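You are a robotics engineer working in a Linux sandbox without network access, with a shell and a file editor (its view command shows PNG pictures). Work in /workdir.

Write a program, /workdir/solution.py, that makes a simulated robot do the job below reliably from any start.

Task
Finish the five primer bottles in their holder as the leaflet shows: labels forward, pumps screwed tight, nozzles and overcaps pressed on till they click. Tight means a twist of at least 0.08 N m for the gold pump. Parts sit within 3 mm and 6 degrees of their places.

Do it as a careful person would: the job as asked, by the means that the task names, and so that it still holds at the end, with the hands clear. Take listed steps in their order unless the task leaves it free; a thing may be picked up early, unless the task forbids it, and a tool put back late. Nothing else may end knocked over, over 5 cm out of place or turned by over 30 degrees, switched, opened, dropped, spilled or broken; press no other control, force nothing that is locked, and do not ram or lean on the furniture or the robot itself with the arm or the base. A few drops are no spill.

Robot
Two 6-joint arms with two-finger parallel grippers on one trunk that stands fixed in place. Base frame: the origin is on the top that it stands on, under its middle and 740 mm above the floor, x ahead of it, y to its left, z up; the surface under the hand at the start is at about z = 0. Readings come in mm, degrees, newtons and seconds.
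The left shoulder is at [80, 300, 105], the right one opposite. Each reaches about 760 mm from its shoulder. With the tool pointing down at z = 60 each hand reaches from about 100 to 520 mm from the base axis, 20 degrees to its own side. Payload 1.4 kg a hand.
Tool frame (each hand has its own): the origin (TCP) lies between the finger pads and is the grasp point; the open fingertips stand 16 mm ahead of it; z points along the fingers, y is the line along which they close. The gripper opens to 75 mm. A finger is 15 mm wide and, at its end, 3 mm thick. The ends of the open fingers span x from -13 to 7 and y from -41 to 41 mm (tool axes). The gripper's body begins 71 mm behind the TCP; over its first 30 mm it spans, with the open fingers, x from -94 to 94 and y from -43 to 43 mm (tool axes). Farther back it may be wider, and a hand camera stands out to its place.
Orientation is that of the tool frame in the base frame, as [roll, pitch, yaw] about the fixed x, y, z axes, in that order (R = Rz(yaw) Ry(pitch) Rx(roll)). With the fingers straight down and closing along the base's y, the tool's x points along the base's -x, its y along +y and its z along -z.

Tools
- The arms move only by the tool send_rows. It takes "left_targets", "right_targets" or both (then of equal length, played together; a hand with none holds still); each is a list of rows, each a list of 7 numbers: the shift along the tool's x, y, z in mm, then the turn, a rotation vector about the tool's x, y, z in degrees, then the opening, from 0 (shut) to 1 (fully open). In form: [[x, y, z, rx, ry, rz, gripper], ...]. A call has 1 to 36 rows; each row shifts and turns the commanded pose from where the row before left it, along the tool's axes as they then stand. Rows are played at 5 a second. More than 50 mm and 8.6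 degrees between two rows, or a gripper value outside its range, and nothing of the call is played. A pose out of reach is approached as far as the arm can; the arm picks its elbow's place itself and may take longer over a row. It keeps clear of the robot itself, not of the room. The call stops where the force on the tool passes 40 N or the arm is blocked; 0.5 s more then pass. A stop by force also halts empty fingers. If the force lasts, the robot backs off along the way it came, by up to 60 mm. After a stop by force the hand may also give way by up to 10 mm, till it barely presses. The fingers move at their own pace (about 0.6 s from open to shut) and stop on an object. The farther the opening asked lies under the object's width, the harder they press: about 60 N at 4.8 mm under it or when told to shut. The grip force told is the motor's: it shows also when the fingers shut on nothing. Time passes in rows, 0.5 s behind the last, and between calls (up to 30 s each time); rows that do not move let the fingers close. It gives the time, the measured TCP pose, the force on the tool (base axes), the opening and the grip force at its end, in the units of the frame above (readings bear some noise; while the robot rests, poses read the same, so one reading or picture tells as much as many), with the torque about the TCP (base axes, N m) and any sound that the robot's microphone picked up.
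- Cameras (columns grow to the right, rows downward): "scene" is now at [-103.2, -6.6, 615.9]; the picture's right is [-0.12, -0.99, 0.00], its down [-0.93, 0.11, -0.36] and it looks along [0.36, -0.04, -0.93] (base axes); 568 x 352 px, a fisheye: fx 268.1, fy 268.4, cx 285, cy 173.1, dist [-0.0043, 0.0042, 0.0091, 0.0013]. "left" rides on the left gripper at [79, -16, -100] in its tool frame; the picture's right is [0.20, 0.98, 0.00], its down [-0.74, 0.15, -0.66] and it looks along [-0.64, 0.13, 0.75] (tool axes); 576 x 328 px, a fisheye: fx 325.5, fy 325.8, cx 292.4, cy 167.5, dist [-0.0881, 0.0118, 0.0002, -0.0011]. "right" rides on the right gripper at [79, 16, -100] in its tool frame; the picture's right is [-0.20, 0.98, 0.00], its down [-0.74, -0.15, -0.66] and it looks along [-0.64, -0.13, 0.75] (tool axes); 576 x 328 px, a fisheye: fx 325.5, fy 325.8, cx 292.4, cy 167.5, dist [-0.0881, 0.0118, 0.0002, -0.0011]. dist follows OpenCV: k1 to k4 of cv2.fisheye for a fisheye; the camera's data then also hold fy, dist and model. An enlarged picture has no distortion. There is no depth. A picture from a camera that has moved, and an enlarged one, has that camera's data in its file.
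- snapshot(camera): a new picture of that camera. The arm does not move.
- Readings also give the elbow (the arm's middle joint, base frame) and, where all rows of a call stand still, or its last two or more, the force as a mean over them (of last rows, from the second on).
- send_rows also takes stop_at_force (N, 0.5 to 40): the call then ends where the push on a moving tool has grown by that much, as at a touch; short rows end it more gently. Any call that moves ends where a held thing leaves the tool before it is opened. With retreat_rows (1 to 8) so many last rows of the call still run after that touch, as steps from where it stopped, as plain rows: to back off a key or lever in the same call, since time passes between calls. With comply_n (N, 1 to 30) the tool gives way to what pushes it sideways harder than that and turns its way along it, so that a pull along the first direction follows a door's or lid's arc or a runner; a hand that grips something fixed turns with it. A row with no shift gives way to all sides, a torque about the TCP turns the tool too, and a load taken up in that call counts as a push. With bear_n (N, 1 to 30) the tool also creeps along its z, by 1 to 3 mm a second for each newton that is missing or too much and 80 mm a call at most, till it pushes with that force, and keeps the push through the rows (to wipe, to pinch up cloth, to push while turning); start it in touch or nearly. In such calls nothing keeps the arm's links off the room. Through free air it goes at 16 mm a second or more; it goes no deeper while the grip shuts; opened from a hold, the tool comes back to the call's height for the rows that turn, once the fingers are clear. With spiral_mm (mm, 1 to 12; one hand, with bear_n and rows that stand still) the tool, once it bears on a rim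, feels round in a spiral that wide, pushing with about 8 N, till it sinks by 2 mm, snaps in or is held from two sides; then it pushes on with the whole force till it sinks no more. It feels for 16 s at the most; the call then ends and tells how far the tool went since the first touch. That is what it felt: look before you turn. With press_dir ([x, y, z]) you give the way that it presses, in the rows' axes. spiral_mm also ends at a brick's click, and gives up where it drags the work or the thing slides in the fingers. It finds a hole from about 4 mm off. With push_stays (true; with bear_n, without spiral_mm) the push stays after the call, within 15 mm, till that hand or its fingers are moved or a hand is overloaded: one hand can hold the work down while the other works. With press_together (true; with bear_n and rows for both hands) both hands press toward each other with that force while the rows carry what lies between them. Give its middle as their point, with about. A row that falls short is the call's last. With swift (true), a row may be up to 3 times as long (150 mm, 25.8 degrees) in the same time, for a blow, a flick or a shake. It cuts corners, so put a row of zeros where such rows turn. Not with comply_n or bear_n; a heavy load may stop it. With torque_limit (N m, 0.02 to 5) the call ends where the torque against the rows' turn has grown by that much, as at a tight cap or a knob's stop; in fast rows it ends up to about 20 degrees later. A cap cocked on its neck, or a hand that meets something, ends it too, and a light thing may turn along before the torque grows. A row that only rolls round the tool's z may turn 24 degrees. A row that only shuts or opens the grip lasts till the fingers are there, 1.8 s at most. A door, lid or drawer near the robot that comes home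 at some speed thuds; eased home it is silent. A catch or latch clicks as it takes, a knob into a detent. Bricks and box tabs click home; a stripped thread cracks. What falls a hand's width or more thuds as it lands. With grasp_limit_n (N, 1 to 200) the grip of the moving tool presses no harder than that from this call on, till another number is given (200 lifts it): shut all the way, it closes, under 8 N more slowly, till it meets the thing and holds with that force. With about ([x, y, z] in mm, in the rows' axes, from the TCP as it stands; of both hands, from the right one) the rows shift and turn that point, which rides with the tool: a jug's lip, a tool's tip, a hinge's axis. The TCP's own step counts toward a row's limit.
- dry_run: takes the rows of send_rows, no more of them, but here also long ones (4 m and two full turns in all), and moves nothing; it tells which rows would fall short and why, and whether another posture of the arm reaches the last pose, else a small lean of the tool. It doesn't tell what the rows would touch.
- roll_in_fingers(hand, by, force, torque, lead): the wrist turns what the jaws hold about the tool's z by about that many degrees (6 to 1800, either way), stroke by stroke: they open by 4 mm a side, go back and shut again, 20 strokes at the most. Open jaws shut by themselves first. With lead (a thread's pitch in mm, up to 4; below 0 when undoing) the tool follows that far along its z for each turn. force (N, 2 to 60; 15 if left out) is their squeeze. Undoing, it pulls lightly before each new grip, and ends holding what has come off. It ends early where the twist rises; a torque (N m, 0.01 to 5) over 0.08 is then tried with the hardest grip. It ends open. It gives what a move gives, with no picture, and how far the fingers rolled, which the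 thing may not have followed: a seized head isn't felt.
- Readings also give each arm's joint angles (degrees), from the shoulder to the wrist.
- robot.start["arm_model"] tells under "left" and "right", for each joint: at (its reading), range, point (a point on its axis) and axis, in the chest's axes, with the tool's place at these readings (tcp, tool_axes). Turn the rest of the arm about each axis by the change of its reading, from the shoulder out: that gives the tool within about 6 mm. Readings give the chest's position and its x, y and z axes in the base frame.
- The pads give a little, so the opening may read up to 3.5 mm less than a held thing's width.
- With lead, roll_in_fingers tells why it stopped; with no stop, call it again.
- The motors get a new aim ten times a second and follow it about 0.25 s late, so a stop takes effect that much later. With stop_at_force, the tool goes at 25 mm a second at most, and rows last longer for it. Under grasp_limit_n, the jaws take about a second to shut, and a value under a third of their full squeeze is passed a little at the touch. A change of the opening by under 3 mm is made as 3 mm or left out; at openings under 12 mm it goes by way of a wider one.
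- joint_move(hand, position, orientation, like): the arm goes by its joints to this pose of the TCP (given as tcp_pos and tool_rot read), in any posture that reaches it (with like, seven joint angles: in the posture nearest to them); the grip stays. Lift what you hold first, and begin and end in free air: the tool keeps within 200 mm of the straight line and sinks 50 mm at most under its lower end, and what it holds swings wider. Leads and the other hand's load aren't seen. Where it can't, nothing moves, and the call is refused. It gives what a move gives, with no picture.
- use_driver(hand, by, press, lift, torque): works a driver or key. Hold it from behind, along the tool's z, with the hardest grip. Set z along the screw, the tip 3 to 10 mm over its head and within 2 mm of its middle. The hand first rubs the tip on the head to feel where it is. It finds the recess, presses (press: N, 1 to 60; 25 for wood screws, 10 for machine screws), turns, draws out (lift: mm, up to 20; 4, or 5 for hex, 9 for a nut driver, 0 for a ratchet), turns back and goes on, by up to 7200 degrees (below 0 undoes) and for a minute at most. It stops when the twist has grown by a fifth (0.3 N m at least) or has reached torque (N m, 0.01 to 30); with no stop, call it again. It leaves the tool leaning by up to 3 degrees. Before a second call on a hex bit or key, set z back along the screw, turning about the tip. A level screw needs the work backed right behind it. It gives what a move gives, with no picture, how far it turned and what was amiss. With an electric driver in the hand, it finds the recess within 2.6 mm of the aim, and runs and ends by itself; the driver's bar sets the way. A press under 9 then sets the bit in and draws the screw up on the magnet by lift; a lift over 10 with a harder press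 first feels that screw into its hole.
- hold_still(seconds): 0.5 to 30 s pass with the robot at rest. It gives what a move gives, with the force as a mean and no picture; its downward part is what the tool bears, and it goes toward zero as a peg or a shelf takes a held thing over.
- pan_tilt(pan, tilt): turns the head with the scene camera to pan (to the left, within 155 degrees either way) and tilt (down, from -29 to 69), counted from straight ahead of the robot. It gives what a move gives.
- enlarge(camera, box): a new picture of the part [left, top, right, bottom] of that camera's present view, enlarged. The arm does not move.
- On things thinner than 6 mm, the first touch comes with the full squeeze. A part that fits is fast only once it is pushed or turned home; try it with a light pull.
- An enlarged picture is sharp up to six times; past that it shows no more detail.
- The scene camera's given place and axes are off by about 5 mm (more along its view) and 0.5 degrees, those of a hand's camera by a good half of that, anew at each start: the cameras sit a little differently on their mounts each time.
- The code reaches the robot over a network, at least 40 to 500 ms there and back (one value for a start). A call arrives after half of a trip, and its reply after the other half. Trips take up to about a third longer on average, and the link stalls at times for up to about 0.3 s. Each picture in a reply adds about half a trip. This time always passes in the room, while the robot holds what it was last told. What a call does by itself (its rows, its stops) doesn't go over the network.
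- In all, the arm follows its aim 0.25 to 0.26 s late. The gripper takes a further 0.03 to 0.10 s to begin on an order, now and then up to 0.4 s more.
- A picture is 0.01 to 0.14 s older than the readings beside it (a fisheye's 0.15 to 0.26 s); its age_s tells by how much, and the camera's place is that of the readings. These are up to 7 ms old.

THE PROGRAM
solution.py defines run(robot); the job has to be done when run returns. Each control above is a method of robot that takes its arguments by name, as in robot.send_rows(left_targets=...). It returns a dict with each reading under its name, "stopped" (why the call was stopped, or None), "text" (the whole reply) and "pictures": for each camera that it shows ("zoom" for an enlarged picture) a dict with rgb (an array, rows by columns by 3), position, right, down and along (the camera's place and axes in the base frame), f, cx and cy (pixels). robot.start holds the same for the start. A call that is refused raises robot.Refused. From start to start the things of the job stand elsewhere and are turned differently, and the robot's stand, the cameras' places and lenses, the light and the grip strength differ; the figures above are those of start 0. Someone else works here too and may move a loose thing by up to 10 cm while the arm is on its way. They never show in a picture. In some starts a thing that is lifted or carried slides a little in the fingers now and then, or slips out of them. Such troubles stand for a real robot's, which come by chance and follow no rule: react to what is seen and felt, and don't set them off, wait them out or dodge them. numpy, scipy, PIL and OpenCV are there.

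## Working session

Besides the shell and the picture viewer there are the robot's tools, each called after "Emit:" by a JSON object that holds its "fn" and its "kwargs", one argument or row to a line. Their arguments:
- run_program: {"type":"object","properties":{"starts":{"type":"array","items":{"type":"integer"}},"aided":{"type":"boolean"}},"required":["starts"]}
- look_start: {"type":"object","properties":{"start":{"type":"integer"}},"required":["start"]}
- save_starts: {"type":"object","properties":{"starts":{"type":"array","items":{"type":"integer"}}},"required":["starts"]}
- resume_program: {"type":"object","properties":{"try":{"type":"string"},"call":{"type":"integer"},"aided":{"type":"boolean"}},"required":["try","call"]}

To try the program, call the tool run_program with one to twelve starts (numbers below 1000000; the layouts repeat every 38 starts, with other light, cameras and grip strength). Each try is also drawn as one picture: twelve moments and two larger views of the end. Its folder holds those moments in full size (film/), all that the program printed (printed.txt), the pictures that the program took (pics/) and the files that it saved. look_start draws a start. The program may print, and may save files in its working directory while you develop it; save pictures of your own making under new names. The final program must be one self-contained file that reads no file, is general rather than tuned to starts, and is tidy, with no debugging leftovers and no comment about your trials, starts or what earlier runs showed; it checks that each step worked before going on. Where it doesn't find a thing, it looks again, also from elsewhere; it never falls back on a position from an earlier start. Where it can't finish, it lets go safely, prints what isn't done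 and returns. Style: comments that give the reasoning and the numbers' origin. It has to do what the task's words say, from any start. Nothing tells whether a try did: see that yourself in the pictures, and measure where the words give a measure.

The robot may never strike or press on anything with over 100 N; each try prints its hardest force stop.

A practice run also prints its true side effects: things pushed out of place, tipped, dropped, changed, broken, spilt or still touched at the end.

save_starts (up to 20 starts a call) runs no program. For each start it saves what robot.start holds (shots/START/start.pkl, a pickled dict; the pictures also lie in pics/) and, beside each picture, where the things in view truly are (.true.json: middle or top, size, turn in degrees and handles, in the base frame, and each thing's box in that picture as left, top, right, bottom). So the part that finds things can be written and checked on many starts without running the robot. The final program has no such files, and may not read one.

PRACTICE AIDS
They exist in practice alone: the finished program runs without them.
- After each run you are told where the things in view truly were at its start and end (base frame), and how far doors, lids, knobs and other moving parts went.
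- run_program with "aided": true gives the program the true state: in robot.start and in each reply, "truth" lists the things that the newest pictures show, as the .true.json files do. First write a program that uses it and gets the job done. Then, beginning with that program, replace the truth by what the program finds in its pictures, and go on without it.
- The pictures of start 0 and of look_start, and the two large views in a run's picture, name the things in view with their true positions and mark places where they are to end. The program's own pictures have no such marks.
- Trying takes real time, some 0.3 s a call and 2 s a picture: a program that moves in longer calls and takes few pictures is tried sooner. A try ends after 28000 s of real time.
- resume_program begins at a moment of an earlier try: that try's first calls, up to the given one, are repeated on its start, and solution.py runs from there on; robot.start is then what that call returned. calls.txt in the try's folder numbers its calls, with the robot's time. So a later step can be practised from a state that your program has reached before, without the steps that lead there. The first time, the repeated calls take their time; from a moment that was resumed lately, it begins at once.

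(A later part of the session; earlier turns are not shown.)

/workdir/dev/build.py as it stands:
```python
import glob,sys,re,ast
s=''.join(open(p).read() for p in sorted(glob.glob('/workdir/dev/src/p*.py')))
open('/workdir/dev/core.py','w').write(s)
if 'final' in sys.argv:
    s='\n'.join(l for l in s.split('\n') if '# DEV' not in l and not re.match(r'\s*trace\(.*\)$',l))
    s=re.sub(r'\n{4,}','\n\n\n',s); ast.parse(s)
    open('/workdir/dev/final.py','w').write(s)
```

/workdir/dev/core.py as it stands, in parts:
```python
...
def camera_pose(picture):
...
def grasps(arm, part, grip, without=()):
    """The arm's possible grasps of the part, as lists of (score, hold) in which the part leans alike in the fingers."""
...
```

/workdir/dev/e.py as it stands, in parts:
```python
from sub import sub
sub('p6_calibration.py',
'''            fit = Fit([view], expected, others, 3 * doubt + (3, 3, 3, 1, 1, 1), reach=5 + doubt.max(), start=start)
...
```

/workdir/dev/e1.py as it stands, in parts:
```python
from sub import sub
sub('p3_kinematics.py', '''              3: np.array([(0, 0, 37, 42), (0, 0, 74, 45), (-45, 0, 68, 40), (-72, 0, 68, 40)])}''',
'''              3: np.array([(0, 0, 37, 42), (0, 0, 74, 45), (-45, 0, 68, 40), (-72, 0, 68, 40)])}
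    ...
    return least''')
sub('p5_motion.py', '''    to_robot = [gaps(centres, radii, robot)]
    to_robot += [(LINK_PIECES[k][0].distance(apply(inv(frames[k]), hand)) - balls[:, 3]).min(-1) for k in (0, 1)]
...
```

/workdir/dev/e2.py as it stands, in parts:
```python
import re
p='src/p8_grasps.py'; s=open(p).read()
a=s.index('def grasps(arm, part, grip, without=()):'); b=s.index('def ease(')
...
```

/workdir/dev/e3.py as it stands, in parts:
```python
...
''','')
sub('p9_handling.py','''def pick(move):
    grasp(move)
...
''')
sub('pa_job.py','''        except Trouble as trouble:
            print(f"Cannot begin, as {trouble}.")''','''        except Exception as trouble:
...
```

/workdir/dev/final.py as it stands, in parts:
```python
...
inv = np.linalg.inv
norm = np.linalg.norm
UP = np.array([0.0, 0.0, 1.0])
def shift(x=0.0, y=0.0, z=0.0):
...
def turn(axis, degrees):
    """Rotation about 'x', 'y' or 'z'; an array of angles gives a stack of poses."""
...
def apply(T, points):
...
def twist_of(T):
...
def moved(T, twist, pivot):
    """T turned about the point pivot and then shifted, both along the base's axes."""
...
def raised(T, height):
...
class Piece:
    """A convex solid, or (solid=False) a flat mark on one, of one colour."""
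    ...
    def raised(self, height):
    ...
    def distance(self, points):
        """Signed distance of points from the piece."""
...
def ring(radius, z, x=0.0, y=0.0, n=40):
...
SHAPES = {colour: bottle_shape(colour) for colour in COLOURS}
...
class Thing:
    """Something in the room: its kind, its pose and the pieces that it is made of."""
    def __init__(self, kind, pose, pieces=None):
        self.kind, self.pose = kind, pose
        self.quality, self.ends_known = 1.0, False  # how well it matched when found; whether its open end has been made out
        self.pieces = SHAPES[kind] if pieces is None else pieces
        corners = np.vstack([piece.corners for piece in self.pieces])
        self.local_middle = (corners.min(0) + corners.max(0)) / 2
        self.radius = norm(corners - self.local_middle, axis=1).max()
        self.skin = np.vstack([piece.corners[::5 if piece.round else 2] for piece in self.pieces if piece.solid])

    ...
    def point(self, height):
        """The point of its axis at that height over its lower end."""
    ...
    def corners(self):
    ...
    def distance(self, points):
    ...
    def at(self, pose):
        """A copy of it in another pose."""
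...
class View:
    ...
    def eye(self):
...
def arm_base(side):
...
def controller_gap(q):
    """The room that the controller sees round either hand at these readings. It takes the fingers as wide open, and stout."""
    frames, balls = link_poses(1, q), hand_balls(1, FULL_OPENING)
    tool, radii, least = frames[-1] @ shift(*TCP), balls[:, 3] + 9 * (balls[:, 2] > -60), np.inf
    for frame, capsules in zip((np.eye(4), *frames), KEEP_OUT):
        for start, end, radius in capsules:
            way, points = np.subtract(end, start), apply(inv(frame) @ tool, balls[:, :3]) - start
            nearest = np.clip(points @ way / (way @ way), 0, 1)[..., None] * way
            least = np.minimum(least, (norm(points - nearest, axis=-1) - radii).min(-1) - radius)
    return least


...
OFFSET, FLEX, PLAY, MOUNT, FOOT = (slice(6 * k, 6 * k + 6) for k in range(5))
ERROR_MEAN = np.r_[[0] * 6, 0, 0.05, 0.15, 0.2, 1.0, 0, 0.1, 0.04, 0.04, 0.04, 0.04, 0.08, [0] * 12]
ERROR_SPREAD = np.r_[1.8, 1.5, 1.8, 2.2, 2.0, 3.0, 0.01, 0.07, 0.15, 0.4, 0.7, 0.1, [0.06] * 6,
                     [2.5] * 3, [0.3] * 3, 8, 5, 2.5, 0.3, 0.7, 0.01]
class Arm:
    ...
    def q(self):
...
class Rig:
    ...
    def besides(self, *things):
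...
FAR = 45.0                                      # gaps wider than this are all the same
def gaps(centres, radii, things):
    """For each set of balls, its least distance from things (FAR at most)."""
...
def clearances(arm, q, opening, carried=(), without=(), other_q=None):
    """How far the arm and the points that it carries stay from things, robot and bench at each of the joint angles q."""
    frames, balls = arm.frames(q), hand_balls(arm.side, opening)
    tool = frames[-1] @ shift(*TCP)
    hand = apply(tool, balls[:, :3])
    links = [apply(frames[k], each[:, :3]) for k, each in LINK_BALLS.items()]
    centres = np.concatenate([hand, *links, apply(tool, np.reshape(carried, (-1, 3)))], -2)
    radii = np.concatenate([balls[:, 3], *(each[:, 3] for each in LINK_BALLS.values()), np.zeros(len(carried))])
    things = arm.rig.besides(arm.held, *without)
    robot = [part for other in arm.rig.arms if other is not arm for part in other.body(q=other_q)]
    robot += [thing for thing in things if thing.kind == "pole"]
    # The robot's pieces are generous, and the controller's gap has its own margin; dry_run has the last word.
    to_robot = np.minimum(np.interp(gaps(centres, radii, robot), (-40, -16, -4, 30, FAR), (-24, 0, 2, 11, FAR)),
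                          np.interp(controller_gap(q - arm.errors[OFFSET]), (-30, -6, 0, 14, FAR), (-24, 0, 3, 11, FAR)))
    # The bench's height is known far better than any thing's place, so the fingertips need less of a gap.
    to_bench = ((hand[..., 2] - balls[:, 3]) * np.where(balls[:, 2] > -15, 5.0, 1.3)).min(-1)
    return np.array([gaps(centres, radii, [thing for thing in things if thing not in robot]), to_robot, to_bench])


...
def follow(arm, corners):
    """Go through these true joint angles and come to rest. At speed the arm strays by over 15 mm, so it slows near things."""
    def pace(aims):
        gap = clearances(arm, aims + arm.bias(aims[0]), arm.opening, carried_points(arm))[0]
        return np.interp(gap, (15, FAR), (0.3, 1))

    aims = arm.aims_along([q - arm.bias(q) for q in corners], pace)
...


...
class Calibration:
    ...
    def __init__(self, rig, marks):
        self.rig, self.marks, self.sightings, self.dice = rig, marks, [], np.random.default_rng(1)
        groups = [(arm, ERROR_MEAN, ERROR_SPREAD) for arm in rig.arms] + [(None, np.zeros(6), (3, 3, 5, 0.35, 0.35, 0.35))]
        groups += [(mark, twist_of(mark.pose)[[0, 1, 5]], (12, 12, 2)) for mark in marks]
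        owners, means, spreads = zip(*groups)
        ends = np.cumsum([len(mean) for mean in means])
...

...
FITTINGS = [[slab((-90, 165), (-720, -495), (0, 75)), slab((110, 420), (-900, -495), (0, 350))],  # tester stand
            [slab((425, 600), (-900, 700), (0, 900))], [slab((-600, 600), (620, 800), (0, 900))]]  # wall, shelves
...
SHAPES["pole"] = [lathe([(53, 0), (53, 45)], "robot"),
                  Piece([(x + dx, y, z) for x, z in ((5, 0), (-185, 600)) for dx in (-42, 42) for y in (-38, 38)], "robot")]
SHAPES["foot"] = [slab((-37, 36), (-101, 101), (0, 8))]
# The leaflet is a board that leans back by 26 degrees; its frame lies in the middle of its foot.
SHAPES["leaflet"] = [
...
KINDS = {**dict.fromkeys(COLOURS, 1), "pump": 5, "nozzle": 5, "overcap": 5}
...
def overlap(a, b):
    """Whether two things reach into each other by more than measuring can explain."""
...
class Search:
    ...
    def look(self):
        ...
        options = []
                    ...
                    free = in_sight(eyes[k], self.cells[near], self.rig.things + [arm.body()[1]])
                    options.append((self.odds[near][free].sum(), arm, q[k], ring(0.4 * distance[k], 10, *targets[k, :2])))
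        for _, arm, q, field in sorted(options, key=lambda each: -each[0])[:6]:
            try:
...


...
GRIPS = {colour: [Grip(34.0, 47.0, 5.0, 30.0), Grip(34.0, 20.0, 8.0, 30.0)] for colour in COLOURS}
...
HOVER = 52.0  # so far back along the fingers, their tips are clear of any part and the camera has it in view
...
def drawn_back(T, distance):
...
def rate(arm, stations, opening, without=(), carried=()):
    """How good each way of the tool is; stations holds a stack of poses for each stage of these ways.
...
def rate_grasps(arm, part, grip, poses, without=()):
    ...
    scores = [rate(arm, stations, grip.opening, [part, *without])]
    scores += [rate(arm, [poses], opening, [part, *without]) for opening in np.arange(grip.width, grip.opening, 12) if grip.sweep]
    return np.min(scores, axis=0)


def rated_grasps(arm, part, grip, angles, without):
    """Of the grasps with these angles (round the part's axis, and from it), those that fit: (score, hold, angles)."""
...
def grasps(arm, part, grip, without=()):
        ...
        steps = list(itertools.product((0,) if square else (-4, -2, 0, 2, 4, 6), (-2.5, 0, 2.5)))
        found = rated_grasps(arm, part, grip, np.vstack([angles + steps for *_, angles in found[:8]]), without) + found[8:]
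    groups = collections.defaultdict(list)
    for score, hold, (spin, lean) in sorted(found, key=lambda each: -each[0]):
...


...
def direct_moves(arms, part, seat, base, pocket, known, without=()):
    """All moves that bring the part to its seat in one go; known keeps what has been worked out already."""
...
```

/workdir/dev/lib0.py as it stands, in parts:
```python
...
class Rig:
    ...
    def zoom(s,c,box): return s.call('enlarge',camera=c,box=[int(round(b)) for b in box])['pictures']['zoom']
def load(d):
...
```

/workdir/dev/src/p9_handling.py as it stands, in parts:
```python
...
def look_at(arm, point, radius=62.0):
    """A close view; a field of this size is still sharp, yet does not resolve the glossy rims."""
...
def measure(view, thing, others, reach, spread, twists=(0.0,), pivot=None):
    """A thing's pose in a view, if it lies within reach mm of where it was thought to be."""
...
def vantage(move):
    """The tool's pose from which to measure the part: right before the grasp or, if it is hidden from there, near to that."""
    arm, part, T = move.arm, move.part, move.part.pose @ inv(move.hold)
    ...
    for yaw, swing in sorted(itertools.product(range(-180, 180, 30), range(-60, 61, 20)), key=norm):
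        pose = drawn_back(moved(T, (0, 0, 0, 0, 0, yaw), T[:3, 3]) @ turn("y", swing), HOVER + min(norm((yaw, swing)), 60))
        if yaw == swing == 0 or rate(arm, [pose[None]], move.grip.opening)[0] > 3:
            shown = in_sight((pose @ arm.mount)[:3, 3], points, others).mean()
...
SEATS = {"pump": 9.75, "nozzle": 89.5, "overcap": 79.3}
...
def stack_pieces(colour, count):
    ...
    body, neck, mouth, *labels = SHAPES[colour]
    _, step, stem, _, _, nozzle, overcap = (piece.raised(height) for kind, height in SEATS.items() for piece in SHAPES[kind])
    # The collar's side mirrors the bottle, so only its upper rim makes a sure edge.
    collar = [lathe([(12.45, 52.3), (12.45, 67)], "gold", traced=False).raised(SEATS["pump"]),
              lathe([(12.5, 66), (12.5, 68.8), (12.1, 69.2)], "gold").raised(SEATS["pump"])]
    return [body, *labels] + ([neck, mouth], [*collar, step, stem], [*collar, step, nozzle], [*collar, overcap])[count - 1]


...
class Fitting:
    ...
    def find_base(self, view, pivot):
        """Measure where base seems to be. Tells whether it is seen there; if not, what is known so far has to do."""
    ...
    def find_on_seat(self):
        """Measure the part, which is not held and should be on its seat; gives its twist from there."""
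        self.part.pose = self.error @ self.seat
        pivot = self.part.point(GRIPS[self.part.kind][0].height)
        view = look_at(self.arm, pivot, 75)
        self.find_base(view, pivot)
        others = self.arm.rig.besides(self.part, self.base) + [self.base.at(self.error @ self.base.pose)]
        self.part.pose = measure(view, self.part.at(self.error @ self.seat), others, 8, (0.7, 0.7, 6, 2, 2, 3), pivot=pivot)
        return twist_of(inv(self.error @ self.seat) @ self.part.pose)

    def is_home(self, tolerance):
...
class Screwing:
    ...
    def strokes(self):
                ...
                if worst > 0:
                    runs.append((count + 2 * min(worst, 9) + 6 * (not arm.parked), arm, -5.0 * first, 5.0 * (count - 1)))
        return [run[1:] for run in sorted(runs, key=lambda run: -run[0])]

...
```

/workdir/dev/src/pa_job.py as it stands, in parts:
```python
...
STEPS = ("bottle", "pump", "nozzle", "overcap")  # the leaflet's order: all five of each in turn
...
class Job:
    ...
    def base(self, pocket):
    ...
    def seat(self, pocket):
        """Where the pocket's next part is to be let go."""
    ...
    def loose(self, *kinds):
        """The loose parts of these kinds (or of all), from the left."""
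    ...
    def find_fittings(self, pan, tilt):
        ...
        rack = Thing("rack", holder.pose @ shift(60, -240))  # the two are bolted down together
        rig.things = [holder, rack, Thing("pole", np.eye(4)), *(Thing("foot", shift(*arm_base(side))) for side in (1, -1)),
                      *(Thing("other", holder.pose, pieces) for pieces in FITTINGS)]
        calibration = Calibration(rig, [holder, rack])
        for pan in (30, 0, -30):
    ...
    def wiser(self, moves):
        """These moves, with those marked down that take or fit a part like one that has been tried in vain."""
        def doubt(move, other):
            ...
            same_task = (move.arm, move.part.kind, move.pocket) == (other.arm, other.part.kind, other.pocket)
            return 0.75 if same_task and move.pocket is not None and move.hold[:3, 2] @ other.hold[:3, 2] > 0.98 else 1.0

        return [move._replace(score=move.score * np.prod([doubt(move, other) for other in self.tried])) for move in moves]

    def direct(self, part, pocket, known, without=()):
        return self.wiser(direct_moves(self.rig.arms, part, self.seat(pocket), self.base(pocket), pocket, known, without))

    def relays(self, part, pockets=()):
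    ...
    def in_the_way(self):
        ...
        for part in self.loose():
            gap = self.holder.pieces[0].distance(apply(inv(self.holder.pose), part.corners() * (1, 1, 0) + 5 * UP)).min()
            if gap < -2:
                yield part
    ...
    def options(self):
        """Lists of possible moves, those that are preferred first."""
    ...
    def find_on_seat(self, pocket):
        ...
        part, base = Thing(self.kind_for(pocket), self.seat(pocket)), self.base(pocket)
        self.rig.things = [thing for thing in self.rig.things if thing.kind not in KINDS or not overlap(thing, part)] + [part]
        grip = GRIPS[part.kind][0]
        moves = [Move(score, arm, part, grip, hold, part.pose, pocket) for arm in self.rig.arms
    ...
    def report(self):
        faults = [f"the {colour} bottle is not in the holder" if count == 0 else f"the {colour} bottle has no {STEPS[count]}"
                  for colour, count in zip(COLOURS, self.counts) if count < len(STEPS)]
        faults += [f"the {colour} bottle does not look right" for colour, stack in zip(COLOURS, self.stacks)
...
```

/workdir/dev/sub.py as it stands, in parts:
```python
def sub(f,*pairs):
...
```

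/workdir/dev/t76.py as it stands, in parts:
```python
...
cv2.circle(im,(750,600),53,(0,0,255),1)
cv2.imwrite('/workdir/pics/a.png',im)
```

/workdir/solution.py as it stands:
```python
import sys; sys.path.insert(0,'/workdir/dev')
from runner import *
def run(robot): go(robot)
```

```bash
cd /workdir/dev; cat > e4.py <<'EOF'
from sub import sub
sub('p1_geometry.py','''        self.quality, self.ends_known = 1.0, False  # how well it matched when found; whether its open end has been made out
''','''        self.quality = 1.0       # how well it matched when it was found
        self.ends_known = False  # whether its open end has been made out
''')
sub('p3_kinematics.py','''"""The room that the controller sees round either hand at these readings. It takes the fingers as wide open, and stout."""''',
'''"""The room that the controller sees round a hand at these readings; to it the fingers are always wide open."""''')
sub('p5_motion.py','''"""How far the arm and the points that it carries stay from things, robot and bench at each of the joint angles q."""''',
'''"""How far the arm and the points that it carries stay from things, robot and bench at the joint angles q."""''',
'''    to_robot = np.minimum(np.interp(gaps(centres, radii, robot), (-40, -16, -4, 30, FAR), (-24, 0, 2, 11, FAR)),
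                          np.interp(controller_gap(q - arm.errors[OFFSET]), (-30, -6, 0, 14, FAR), (-24, 0, 3, 11, FAR)))
''','''    to_robot = np.interp(gaps(centres, radii, robot), (-40, -16, -4, 30, FAR), (-24, 0, 2, 11, FAR))
    to_itself = np.interp(controller_gap(q - arm.errors[OFFSET]), (-30, -6, 0, 14, FAR), (-24, 0, 3, 11, FAR))
''',
'''    return np.array([gaps(centres, radii, [thing for thing in things if thing not in robot]), to_robot, to_bench])
''','''    to_things = gaps(centres, radii, [thing for thing in things if thing not in robot])
    return np.array([to_things, np.minimum(to_robot, to_itself), to_bench])
''',
'''"""Go through these true joint angles and come to rest. At speed the arm strays by over 15 mm, so it slows near things."""''',
'''"""Go through these true joint angles. At speed the arm strays by over 15 mm, so it slows near things."""''')
sub('p6_calibration.py','''        groups = [(arm, ERROR_MEAN, ERROR_SPREAD) for arm in rig.arms] + [(None, np.zeros(6), (3, 3, 5, 0.35, 0.35, 0.35))]
''','''        groups = [(arm, ERROR_MEAN, ERROR_SPREAD) for arm in rig.arms]
        groups += [(None, np.zeros(6), (3, 3, 5, 0.35, 0.35, 0.35))]  # the head's camera, as stated for the robot
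''')
sub('p7_survey.py','''                  Piece([(x + dx, y, z) for x, z in ((5, 0), (-185, 600)) for dx in (-42, 42) for y in (-38, 38)], "robot")]
''','''                  Piece([(x + dx, y, z) for x, z in ((5, 0), (-185, 600))
                         for dx in (-42, 42) for y in (-38, 38)], "robot")]
''',
'''                    options.append((self.odds[near][free].sum(), arm, q[k], ring(0.4 * distance[k], 10, *targets[k, :2])))
''','''                    field = ring(0.4 * distance[k], 10, *targets[k, :2])
                    options.append((self.odds[near][free].sum(), arm, q[k], field))
''')
sub('p8_grasps.py','''    scores += [rate(arm, [poses], opening, [part, *without]) for opening in np.arange(grip.width, grip.opening, 12) if grip.sweep]
''','''    if grip.sweep:
        scores += [rate(arm, [poses], opening, [part, *without]) for opening in np.arange(grip.width, grip.opening, 12)]
''',
'''        found = rated_grasps(arm, part, grip, np.vstack([angles + steps for *_, angles in found[:8]]), without) + found[8:]
''','''        found[:8] = rated_grasps(arm, part, grip, np.vstack([angles + steps for *_, angles in found[:8]]), without)
''')
sub('p9_handling.py','''"""The tool's pose from which to measure the part: right before the grasp or, if it is hidden from there, near to that."""''',
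'''"""The tool's pose from which to measure the part: right before the grasp or, if it is hidden there, near that."""''',
'''        pose = drawn_back(moved(T, (0, 0, 0, 0, 0, yaw), T[:3, 3]) @ turn("y", swing), HOVER + min(norm((yaw, swing)), 60))
''','''        pose = moved(T, (0, 0, 0, 0, 0, yaw), T[:3, 3]) @ turn("y", swing)
        pose = drawn_back(pose, HOVER + min(norm((yaw, swing)), 60))
''',
'''    _, step, stem, _, _, nozzle, overcap = (piece.raised(height) for kind, height in SEATS.items() for piece in SHAPES[kind])
''','''    _, ledge, stem, _, _, nozzle, overcap = (piece.raised(SEATS[kind]) for kind in SEATS for piece in SHAPES[kind])
''',
'''    return [body, *labels] + ([neck, mouth], [*collar, step, stem], [*collar, step, nozzle], [*collar, overcap])[count - 1]
''','''    tops = [neck, mouth], [*collar, ledge, stem], [*collar, ledge, nozzle], [*collar, overcap]
    return [body, *labels, *tops[count - 1]]
''',
'''        self.part.pose = self.error @ self.seat
        pivot = self.part.point(GRIPS[self.part.kind][0].height)
        view = look_at(self.arm, pivot, 75)
        self.find_base(view, pivot)
        others = self.arm.rig.besides(self.part, self.base) + [self.base.at(self.error @ self.base.pose)]
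        self.part.pose = measure(view, self.part.at(self.error @ self.seat), others, 8, (0.7, 0.7, 6, 2, 2, 3), pivot=pivot)
        return twist_of(inv(self.error @ self.seat) @ self.part.pose)
''','''        part = self.part
        part.pose = self.error @ self.seat
        pivot = part.point(GRIPS[part.kind][0].height)
        view = look_at(self.arm, pivot, 75)
        self.find_base(view, pivot)
        others = self.arm.rig.besides(part, self.base) + [self.base.at(self.error @ self.base.pose)]
        part.pose = measure(view, part.at(self.error @ self.seat), others, 8, (0.7, 0.7, 6, 2, 2, 3), pivot=pivot)
        return twist_of(inv(self.error @ self.seat) @ part.pose)
''',
'''                    runs.append((count + 2 * min(worst, 9) + 6 * (not arm.parked), arm, -5.0 * first, 5.0 * (count - 1)))
''','''                    worth = count + 2 * min(worst, 9) + 6 * (not arm.parked)
                    runs.append((worth, arm, -5.0 * first, 5.0 * (count - 1)))
''')
sub('pa_job.py','''        rig.things = [holder, rack, Thing("pole", np.eye(4)), *(Thing("foot", shift(*arm_base(side))) for side in (1, -1)),
                      *(Thing("other", holder.pose, pieces) for pieces in FITTINGS)]
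''','''        rig.things = [holder, rack, Thing("pole", np.eye(4))]
        rig.things += [Thing("foot", shift(*arm_base(arm.side))) for arm in rig.arms]
        rig.things += [Thing("other", holder.pose, pieces) for pieces in FITTINGS]
''',
'''            return 0.75 if same_task and move.pocket is not None and move.hold[:3, 2] @ other.hold[:3, 2] > 0.98 else 1.0

        return [move._replace(score=move.score * np.prod([doubt(move, other) for other in self.tried])) for move in moves]
''','''            same_lean = move.hold[:3, 2] @ other.hold[:3, 2] > 0.98
            return 0.75 if same_task and same_lean and move.pocket is not None else 1.0

        return [move._replace(score=move.score * np.prod([doubt(move, other) for other in self.tried]))
                for move in moves]
''',
'''        return self.wiser(direct_moves(self.rig.arms, part, self.seat(pocket), self.base(pocket), pocket, known, without))
''','''        seat, base = self.seat(pocket), self.base(pocket)
        return self.wiser(direct_moves(self.rig.arms, part, seat, base, pocket, known, without))
''',
'''            gap = self.holder.pieces[0].distance(apply(inv(self.holder.pose), part.corners() * (1, 1, 0) + 5 * UP)).min()
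''','''            footprint = apply(inv(self.holder.pose), part.corners() * (1, 1, 0) + 5 * UP)
            gap = self.holder.pieces[0].distance(footprint).min()
''',
'''        self.rig.things = [thing for thing in self.rig.things if thing.kind not in KINDS or not overlap(thing, part)] + [part]
''','''        self.rig.things = self.rig.besides(*(other for other in self.loose() if overlap(other, part))) + [part]
''',
'''        faults = [f"the {colour} bottle is not in the holder" if count == 0 else f"the {colour} bottle has no {STEPS[count]}"
''','''        faults = [f"the {colour} bottle " + (f"has no {STEPS[count]}" if count else "is not in the holder")
''')
EOF
python e4.py; python build.py final; awk 'length>120 {print NR": "$0}' final.py; python unused.py final.py; python t63.py 046_start17 1016 nozzle | cut -c1-200 | grep -v ' 0 0$'; cp final.py ../solution.py; head -28 ../solution.py; wc ../solution.py
```

```text
unused []
long lines []
words []
['nozzle(106,379,7|0)', 'overcap(443,229,15|0)', 'overcap(376,135,15|0)', 'overcap(30,96,15|0)', 'overcap(194,-49,15|0)', 'overcap(409,-135,15|0)']
3 1835 [('nozzle(106,379,7|0)', 'l slant18 bank0 w16 s2.4'), ('nozzle(106,379,7|0)', 'l slant18 bank0 w16 s2.4'), ('nozzle(106,379,7|0)', 'l slant18 bank0 w16 s2.4')]
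nozzle(106,379,7|0) [105.6 379.1  -0.   -0.    0.    0.6] axis [0. 0. 1.]
left 0 3 0.33183247530065646
left 2 5 1.0822129252074286
left 4 12 2.2708936684202303
"""Finish five primer bottles in their holder: bottles, pumps, nozzles, overcaps.

The readings are several mm and degrees off, and the parts have about 1 mm of play. So the program
  1. calibrates both arms and all cameras on the bolted holder and rack;
  2. finds the loose parts by fitting their outlines to enlarged pictures;
  3. takes each part in the leaflet's order, by way of a free spot if it is hemmed in or lies badly;
  4. measures the held part and its seat in one picture, fits it, and checks that it is home.
After any setback it frees its hands, looks for all loose parts afresh and goes on from there.

Lengths are in mm, angles in degrees, forces in N. Poses are 4 x 4 matrices in the base frame.
"""
import collections
import contextlib
import functools
import itertools

import cv2
import numpy as np
from scipy.spatial import ConvexHull
from scipy.spatial.transform import Rotation


# ======================================================================================
# Rigid motions
# ======================================================================================

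inv = np.linalg.inv
norm = np.linalg.norm
  2679  16938 134328 ../solution.py
```

Emit:
{"fn": "run_program", "kwargs": {
  "starts": [20,21,22,23]
}}

```text
start 20: the program ran to its end; ended at 3157 s after 1993 calls; force stops 0; side effects: none; picture: runs/050_start20/film.png
truly, at the start (base frame, mm): green primer bottle middle [102.0, -94.0, 38.0], turned -39.0 degrees; yellow primer bottle middle [349.0, 25.0, 38.0], turned 130.0 degrees; orange primer bottle middle [251.0, 205.0, 38.0], turned -149.0 degrees; pink primer bottle middle [460.0, -136.0, 38.0], turned -6.0 degrees; purple primer bottle middle [245.0, -133.0, 38.0], turned -158.0 degrees; gold pump middle [382.0, -161.0, 12.0], turned -40.0 degrees; white nozzle middle [128.0, -19.0, 7.0], turned 117.0 degrees; round overcap middle [188.0, -229.0, 15.0], turned -156.0 degrees; gold pump middle [362.0, -556.0, 12.0], turned -146.0 degrees; white nozzle middle [375.0, -30.0, 7.0], turned -60.0 degrees; round overcap middle [104.0, -493.0, 15.0], turned 145.0 degrees; gold pump middle [356.0, -373.0, 12.0], turned 179.0 degrees; round overcap middle [475.0, -644.0, 15.0], turned 65.0 degrees; white nozzle middle [235.0, -525.0, 7.0], turned 149.0 degrees; round overcap middle [433.0, -386.0, 15.0], turned -5.0 degrees; white nozzle middle [237.0, -324.0, 7.0], turned 149.0 degrees
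truly, at the end (base frame, mm): green primer bottle middle [301.0, -80.0, 44.0], turned -90.0 degrees; yellow primer bottle middle [301.0, -140.0, 44.0], turned 92.0 degrees; orange primer bottle middle [301.0, -200.0, 44.0], turned -90.0 degrees; pink primer bottle middle [301.0, -259.0, 44.0], turned 90.0 degrees; purple primer bottle middle [301.0, -320.0, 44.0], turned 90.0 degrees; gold pump middle [301.0, -80.0, 60.0], turned -155.0 degrees; round overcap middle [301.0, -80.0, 101.0], turned -151.0 degrees; gold pump middle [301.0, -320.0, 60.0], turned -162.0 degrees; white nozzle middle [301.0, -140.0, 103.0], turned -98.0 degrees; round overcap middle [301.0, -259.0, 101.0], turned -126.0 degrees; gold pump middle [301.0, -200.0, 60.0], turned -130.0 degrees; round overcap middle [475.0, -644.0, 15.0], turned 65.0 degrees; gold pump middle [301.0, -140.0, 60.0], turned -165.0 degrees; round overcap middle [301.0, -200.0, 101.0], turned -52.0 degrees; gold pump middle [301.0, -259.0, 60.0], turned 169.0 degrees; round overcap middle [301.0, -320.0, 101.0], turned 37.0 degrees
Looking again, as the fingers did not get hold of the nozzle.
Looking again, as no overcap can be taken.
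Looking again, as no overcap can be taken.
Looking again, as no overcap can be taken.
Looking again, as the overcap is not where it should be.
Looking again, as no overcap can be taken.
Looking again, as the overcap is not where it should be.
Looking again, as no overcap can be taken.
Looking again, as no overcap can be taken.
Looking again, as no overcap can be taken.
Looking again, as no overcap can be taken.
Looking again, as no overcap can be taken.
Looking again, as no overcap can be taken.
Looking again, as no overcap can be taken.
Not done: the yellow bottle has no overcap.

start 21: the program ran to its end; ended at 1870 s after 1218 calls; force stops 0; side effects: none; picture: runs/050_start21/film.png
truly, at the start (base frame, mm): green primer bottle middle [251.0, 251.0, 38.0], turned -113.0 degrees; yellow primer bottle middle [451.0, -78.0, 38.0], turned 42.0 degrees; orange primer bottle middle [386.0, -59.0, 38.0], turned 93.0 degrees; pink primer bottle middle [217.0, 61.0, 38.0], turned 71.0 degrees; purple primer bottle middle [166.0, -120.0, 38.0], turned 84.0 degrees; gold pump middle [158.0, -434.0, 12.0], turned 139.0 degrees; round overcap middle [393.0, -180.0, 15.0], turned -70.0 degrees; gold pump middle [347.0, -383.0, 12.0], turned -85.0 degrees; round overcap middle [240.0, -526.0, 15.0], turned -154.0 degrees; gold pump middle [286.0, -503.0, 12.0], turned -16.0 degrees; white nozzle middle [412.0, -249.0, 7.0], turned -79.0 degrees; round overcap middle [446.0, -189.0, 15.0], turned -73.0 degrees; gold pump middle [348.0, -493.0, 12.0], turned -166.0 degrees; white nozzle middle [331.0, 102.0, 7.0], turned 63.0 degrees; round overcap middle [462.0, -278.0, 15.0], turned -127.0 degrees; gold pump middle [531.0, -449.0, 13.0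], turned -8.0 degrees
truly, at the end (base frame, mm): green primer bottle middle [301.0, 20.0, 44.0], turned -90.0 degrees; yellow primer bottle middle [301.0, -41.0, 44.0], turned 90.0 degrees; orange primer bottle middle [301.0, -100.0, 44.0], turned 90.0 degrees; pink primer bottle middle [301.0, -159.0, 44.0], turned 90.0 degrees; purple primer bottle middle [301.0, -220.0, 44.0], turned -90.0 degrees; gold pump middle [301.0, 20.0, 60.0], turned 159.0 degrees; round overcap middle [301.0, 20.0, 101.0], turned -130.0 degrees; gold pump middle [301.0, -220.0, 60.0], turned 155.0 degrees; round overcap middle [301.0, -220.0, 101.0], turned -175.0 degrees; gold pump middle [301.0, -159.0, 60.0], turned -179.0 degrees; round overcap middle [301.0, -41.0, 101.0], turned -75.0 degrees; gold pump middle [301.0, -100.0, 60.0], turned 158.0 degrees; white nozzle middle [301.0, 20.0, 103.0], turned 65.0 degrees; round overcap middle [301.0, -100.0, 101.0], turned -166.0 degrees; round overcap middle [301.0, -159.0, 101.0], turned -67.0 degrees
Looking again, as no pump can be taken.
All five bottles are finished.

start 22: the program ran to its end; ended at 1719 s after 1156 calls; force stops 0; side effects: none; picture: runs/050_start22/film.png
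truly, at the start (base frame, mm): green primer bottle middle [318.0, 310.0, 38.0], turned -118.0 degrees; yellow primer bottle middle [283.0, 381.0, 38.0], turned 159.0 degrees; orange primer bottle middle [371.0, 479.0, 38.0], turned 94.0 degrees; pink primer bottle middle [155.0, 230.0, 38.0], turned -168.0 degrees; purple primer bottle middle [409.0, 347.0, 38.0], turned 76.0 degrees; gold pump middle [325.0, -242.0, 12.0], turned -96.0 degrees; white nozzle middle [376.0, 247.0, 7.0], turned -131.0 degrees; round overcap middle [384.0, -297.0, 15.0], turned 36.0 degrees; gold pump middle [89.0, 32.0, 12.0], turned 91.0 degrees; round overcap middle [388.0, 83.0, 15.0], turned -34.0 degrees; gold pump middle [375.0, -33.0, 12.0], turned -52.0 degrees; white nozzle middle [484.0, 161.0, 7.0], turned -30.0 degrees; round overcap middle [256.0, -45.0, 15.0], turned 58.0 degrees; gold pump middle [324.0, -291.0, 12.0], turned 179.0 degrees; round overcap middle [671.0, -188.0, 15.0], turned -45.0 degrees; gold pump middle [361.0, 213.0, 12.0], turned -3.0 degrees
truly, at the end (base frame, mm): green primer bottle middle [301.0, 220.0, 44.0], turned 91.0 degrees; yellow primer bottle middle [301.0, 159.0, 44.0], turned 90.0 degrees; orange primer bottle middle [301.0, 100.0, 44.0], turned -90.0 degrees; pink primer bottle middle [301.0, 39.0, 44.0], turned 90.0 degrees; purple primer bottle middle [301.0, -21.0, 44.0], turned -90.0 degrees; gold pump middle [301.0, 39.0, 60.0], turned -156.0 degrees; white nozzle middle [301.0, 220.0, 103.0], turned 111.0 degrees; round overcap middle [301.0, -21.0, 101.0], turned 97.0 degrees; round overcap middle [301.0, 220.0, 101.0], turned 46.0 degrees; gold pump middle [301.0, 100.0, 60.0], turned 173.0 degrees; white nozzle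 middle [301.0, 160.0, 103.0], turned -30.0 degrees; round overcap middle [301.0, 159.0, 101.0], turned -59.0 degrees; gold pump middle [301.0, -21.0, 60.0], turned -177.0 degrees; round overcap middle [301.0, 100.0, 101.0], turned -22.0 degrees; gold pump middle [301.0, 220.0, 60.0], turned 119.0 degrees; round overcap middle [301.0, 39.0, 101.0], turned -84.0 degrees
Looking again, as the overcap is not where it should be.
Looking again, as the overcap is not where it should be.
All five bottles are finished.

start 23: the program ran to its end; ended at 3308 s after 2249 calls; force stops 0; side effects: none; picture: runs/050_start23/film.png
truly, at the start (base frame, mm): green primer bottle middle [397.0, 385.0, 38.0], turned -65.0 degrees; yellow primer bottle middle [441.0, 315.0, 38.0], turned -18.0 degrees; orange primer bottle middle [426.0, 212.0, 38.0], turned 26.0 degrees; pink primer bottle middle [391.0, 96.0, 38.0], turned -165.0 degrees; purple primer bottle middle [272.0, 322.0, 38.0], turned 115.0 degrees; gold pump middle [447.0, -387.0, 12.0], turned 145.0 degrees; white nozzle middle [416.0, 4.0, 7.0], turned 59.0 degrees; round overcap middle [358.0, -177.0, 15.0], turned -170.0 degrees; gold pump middle [430.0, -117.0, 12.0], turned -154.0 degrees; round overcap middle [643.0, -262.0, 15.0], turned 90.0 degrees; gold pump middle [211.0, 43.0, 12.0], turned 83.0 degrees; white nozzle middle [223.0, -198.0, 7.0], turned -140.0 degrees; round overcap middle [357.0, -322.0, 15.0], turned -151.0 degrees; gold pump middle [564.0, -358.0, 12.0], turned -86.0 degrees; white nozzle middle [376.0, -84.0, 7.0], turned 95.0 degrees; round overcap middle [432.0, -45.0, 15.0], turned -137.0 degrees
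truly, at the end (base frame, mm): green primer bottle middle [301.0, 120.0, 44.0], turned -90.0 degrees; yellow primer bottle middle [302.0, 60.0, 44.0], turned -90.0 degrees; orange primer bottle middle [302.0, 0.0, 44.0], turned -90.0 degrees; pink primer bottle middle [301.0, -60.0, 44.0], turned 90.0 degrees; purple primer bottle middle [301.0, -120.0, 44.0], turned 90.0 degrees; gold pump middle [301.0, -120.0, 60.0], turned 173.0 degrees; white nozzle middle [302.0, 0.0, 103.0], turned 72.0 degrees; round overcap middle [302.0, 60.0, 101.0], turned -160.0 degrees; gold pump middle [302.0, 0.0, 60.0], turned -172.0 degrees; round overcap middle [302.0, 0.0, 101.0], turned 80.0 degrees; round overcap middle [301.0, -120.0, 101.0], turned -127.0 degrees; gold pump middle [301.0, -60.0, 60.0], turned -158.0 degrees; round overcap middle [301.0, 120.0, 101.0], turned -139.0 degrees; white nozzle middle [302.0, 60.0, 103.0], turned 165.0 degrees; round overcap middle [301.0, -60.0, 101.0], turned -104.0 degrees
Looking again, as the left arm was stopped on its way.
Looking again, as the right hand has met something.
Looking again, as the right hand has met something.
Looking again, as the right hand has met something.
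Looking again, as the left hand has met something.
Looking again, as the left hand has met something.
Looking again, as the left hand has met something.
Looking again, as no pump can be taken.
Looking again, as the nozzle is not where it should be.
All five bottles are finished.
```

```bash
cd /workdir/runs/050_start20; ls; ls pics | wc -l; ls pics | head -5; tail -3 calls.txt; cmp /workdir/solution.py /workdir/dev/final.py && echo same
```

```text
calls.txt
film
film.png
pics
printed.txt
solution.py
956
000_left.json
000_left.png
000_right.json
000_right.png
000_scene.json
1991 3156.3 s pan_tilt
1992 3156.4 s snapshot
1993 3156.6 s enlarge
same
```

View /workdir/runs/050_start20/film.png

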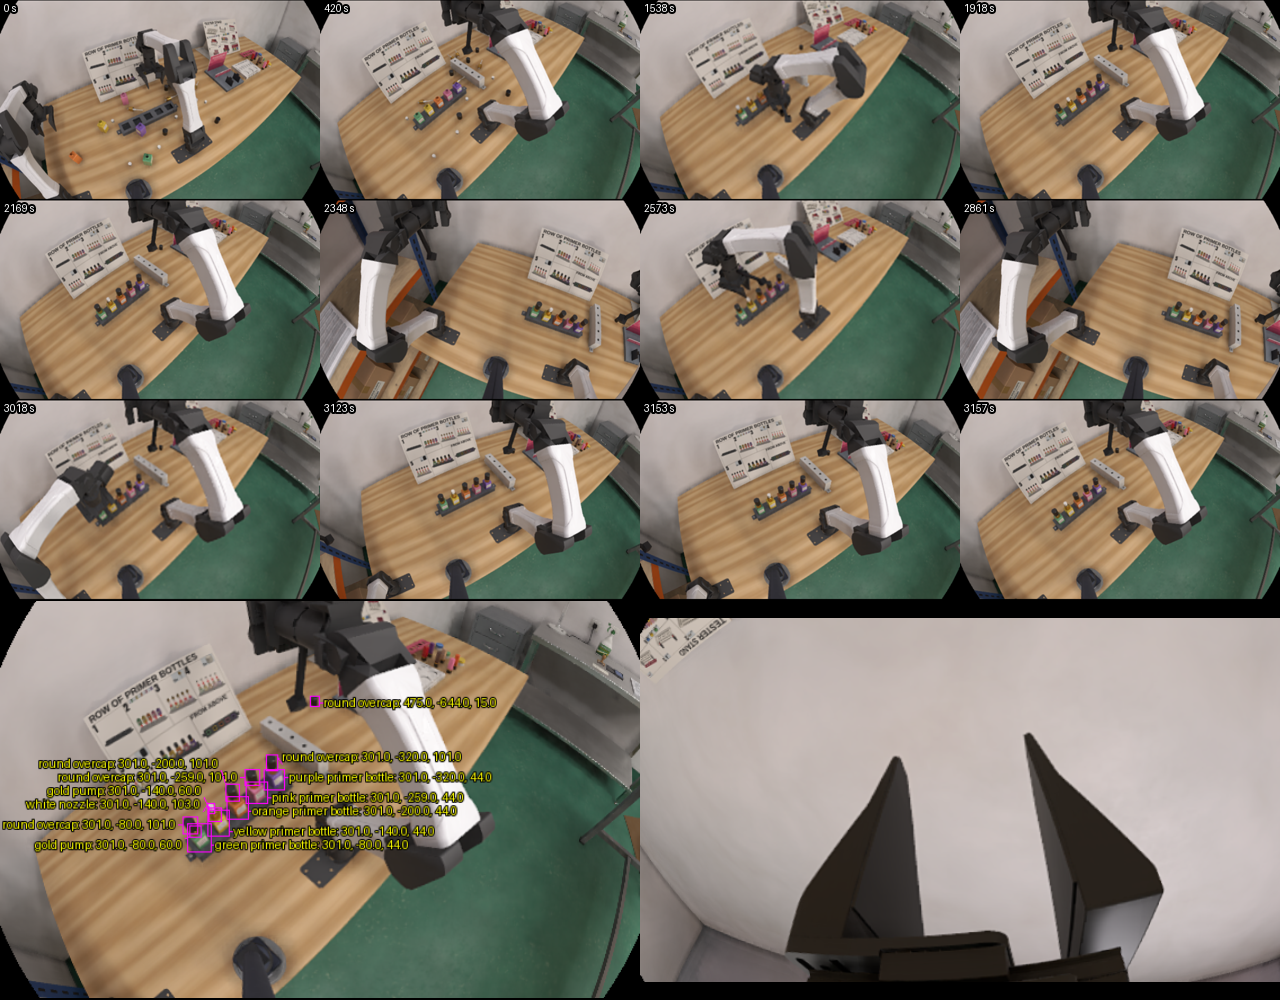

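```bash
cd /workdir/dev; cat > t79.py <<'EOF'
from runner import *
import json,glob,sys
job=pickle.load(open('/workdir/runs/049_start53/'+sorted([x for x in os.listdir('/workdir/runs/049_start53') if x.startswith('ck')],key=lambda x:int(x[2:-4]))[-1],'rb')); g=job.rig
print('holder',job.holder.pose[:3,3])
part=Thing('overcap',shift(475,-644,0))
for a in g.arms: print(a.name,[round(max([x[0][0] for x in grasps(a,part,gr)],default=0),1) for gr in GRIPS['overcap']])
P=np.array([[475,-644,15.]])
for j in sorted(glob.glob('/workdir/runs/050_start20/pics/*.json'),key=lambda j:int(os.path.basename(j).split('_')[0])):
    d=json.load(open(j))
    if 'zoom' not in j: continue
    print(j,list(d)); break
EOF
python t79.py; ls /workdir/runs/050_start20/pics | grep -v json | sed -n '200,206p'; cat /workdir/runs/050_start20/pics/$(ls /workdir/runs/050_start20/pics | grep json | sed -n 205p) | head -c 700
```

```text
holder [ 302.6 -199.4    0. ]
left [0, 0, 0]
right [np.float64(10.1), np.float64(7.4), np.float64(7.5)]
/workdir/runs/050_start20/pics/004_zoom.json ['position', 'right', 'down', 'along', 'f', 'cx', 'cy', 'age_s']
1551_zoom.png
1554_zoom.png
155_zoom.png
1561_scene.png
1562_zoom.png
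1563_zoom.png
1565_scene.png
{"position": [-92.9, 29.0, 630.5], "right": [0.3963, -0.9181, 0.0], "down": [-0.7611, -0.3285, -0.5593], "along": [0.5135, 0.2217, -0.829], "f": 1201.0, "cx": 209.6, "cy": 467.2, "age_s": 0.236}
```

View /workdir/runs/050_start23/film.png

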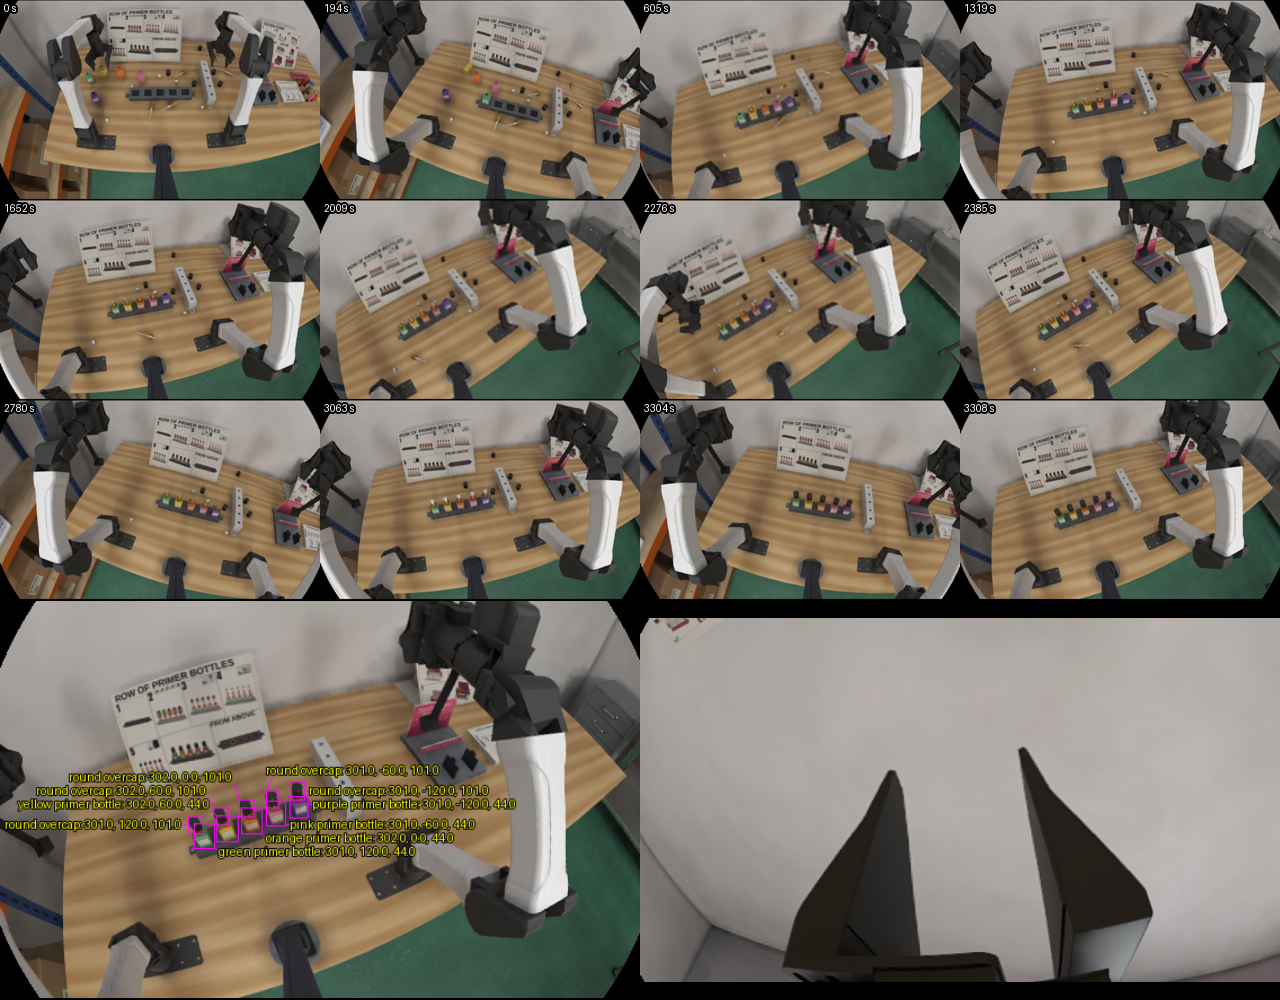

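```bash
cd /workdir/dev; cat > t80.py <<'EOF'
from core import *
import json,glob,os,sys
run=sys.argv[1]; P=np.array([float(x) for x in sys.argv[2:5]]); tiles=[]; n=0; H=0
for j in sorted(glob.glob(f'/workdir/runs/{run}/pics/*zoom.json'),key=lambda j:int(os.path.basename(j).split('_')[0])):
    d=json.load(open(j)); T=camera_pose(d); l=apply(inv(T),P); k=int(os.path.basename(j).split('_')[0])
    head=T[0,3]<-50 and T[2,3]>550; n+=not head and k>1150
    if l[2]<20: continue
    px=d['f']*l[:2]/l[2]+(d['cx'],d['cy']); im=cv2.imread(j[:-4]+'png'); h,w=im.shape[:2]
    if not(0<px[0]<w and 0<px[1]<h): continue
    if head:
        H+=1
        if H>3: continue
    r=int(70*d['f']/l[2]); c=cv2.getRectSubPix(im,(2*r,2*r),tuple(map(float,px))); c=cv2.resize(c,(200,200))
    cv2.putText(c,f'{k} {"H" if head else ""} d{l[2]:.0f}',(2,14),0,.5,(0,255,255),1); tiles.append(c)
print(len(tiles),'hand looks',n)
tiles=tiles[:24]; tiles+=[np.zeros_like(tiles[0])]*(-len(tiles)%6)
cv2.imwrite('/workdir/pics/a.png',np.vstack([np.hstack(tiles[i:i+6]) for i in range(0,len(tiles),6)]))
EOF
python t80.py 050_start20 475 -644 15
```

```text
31 hand looks 161
```

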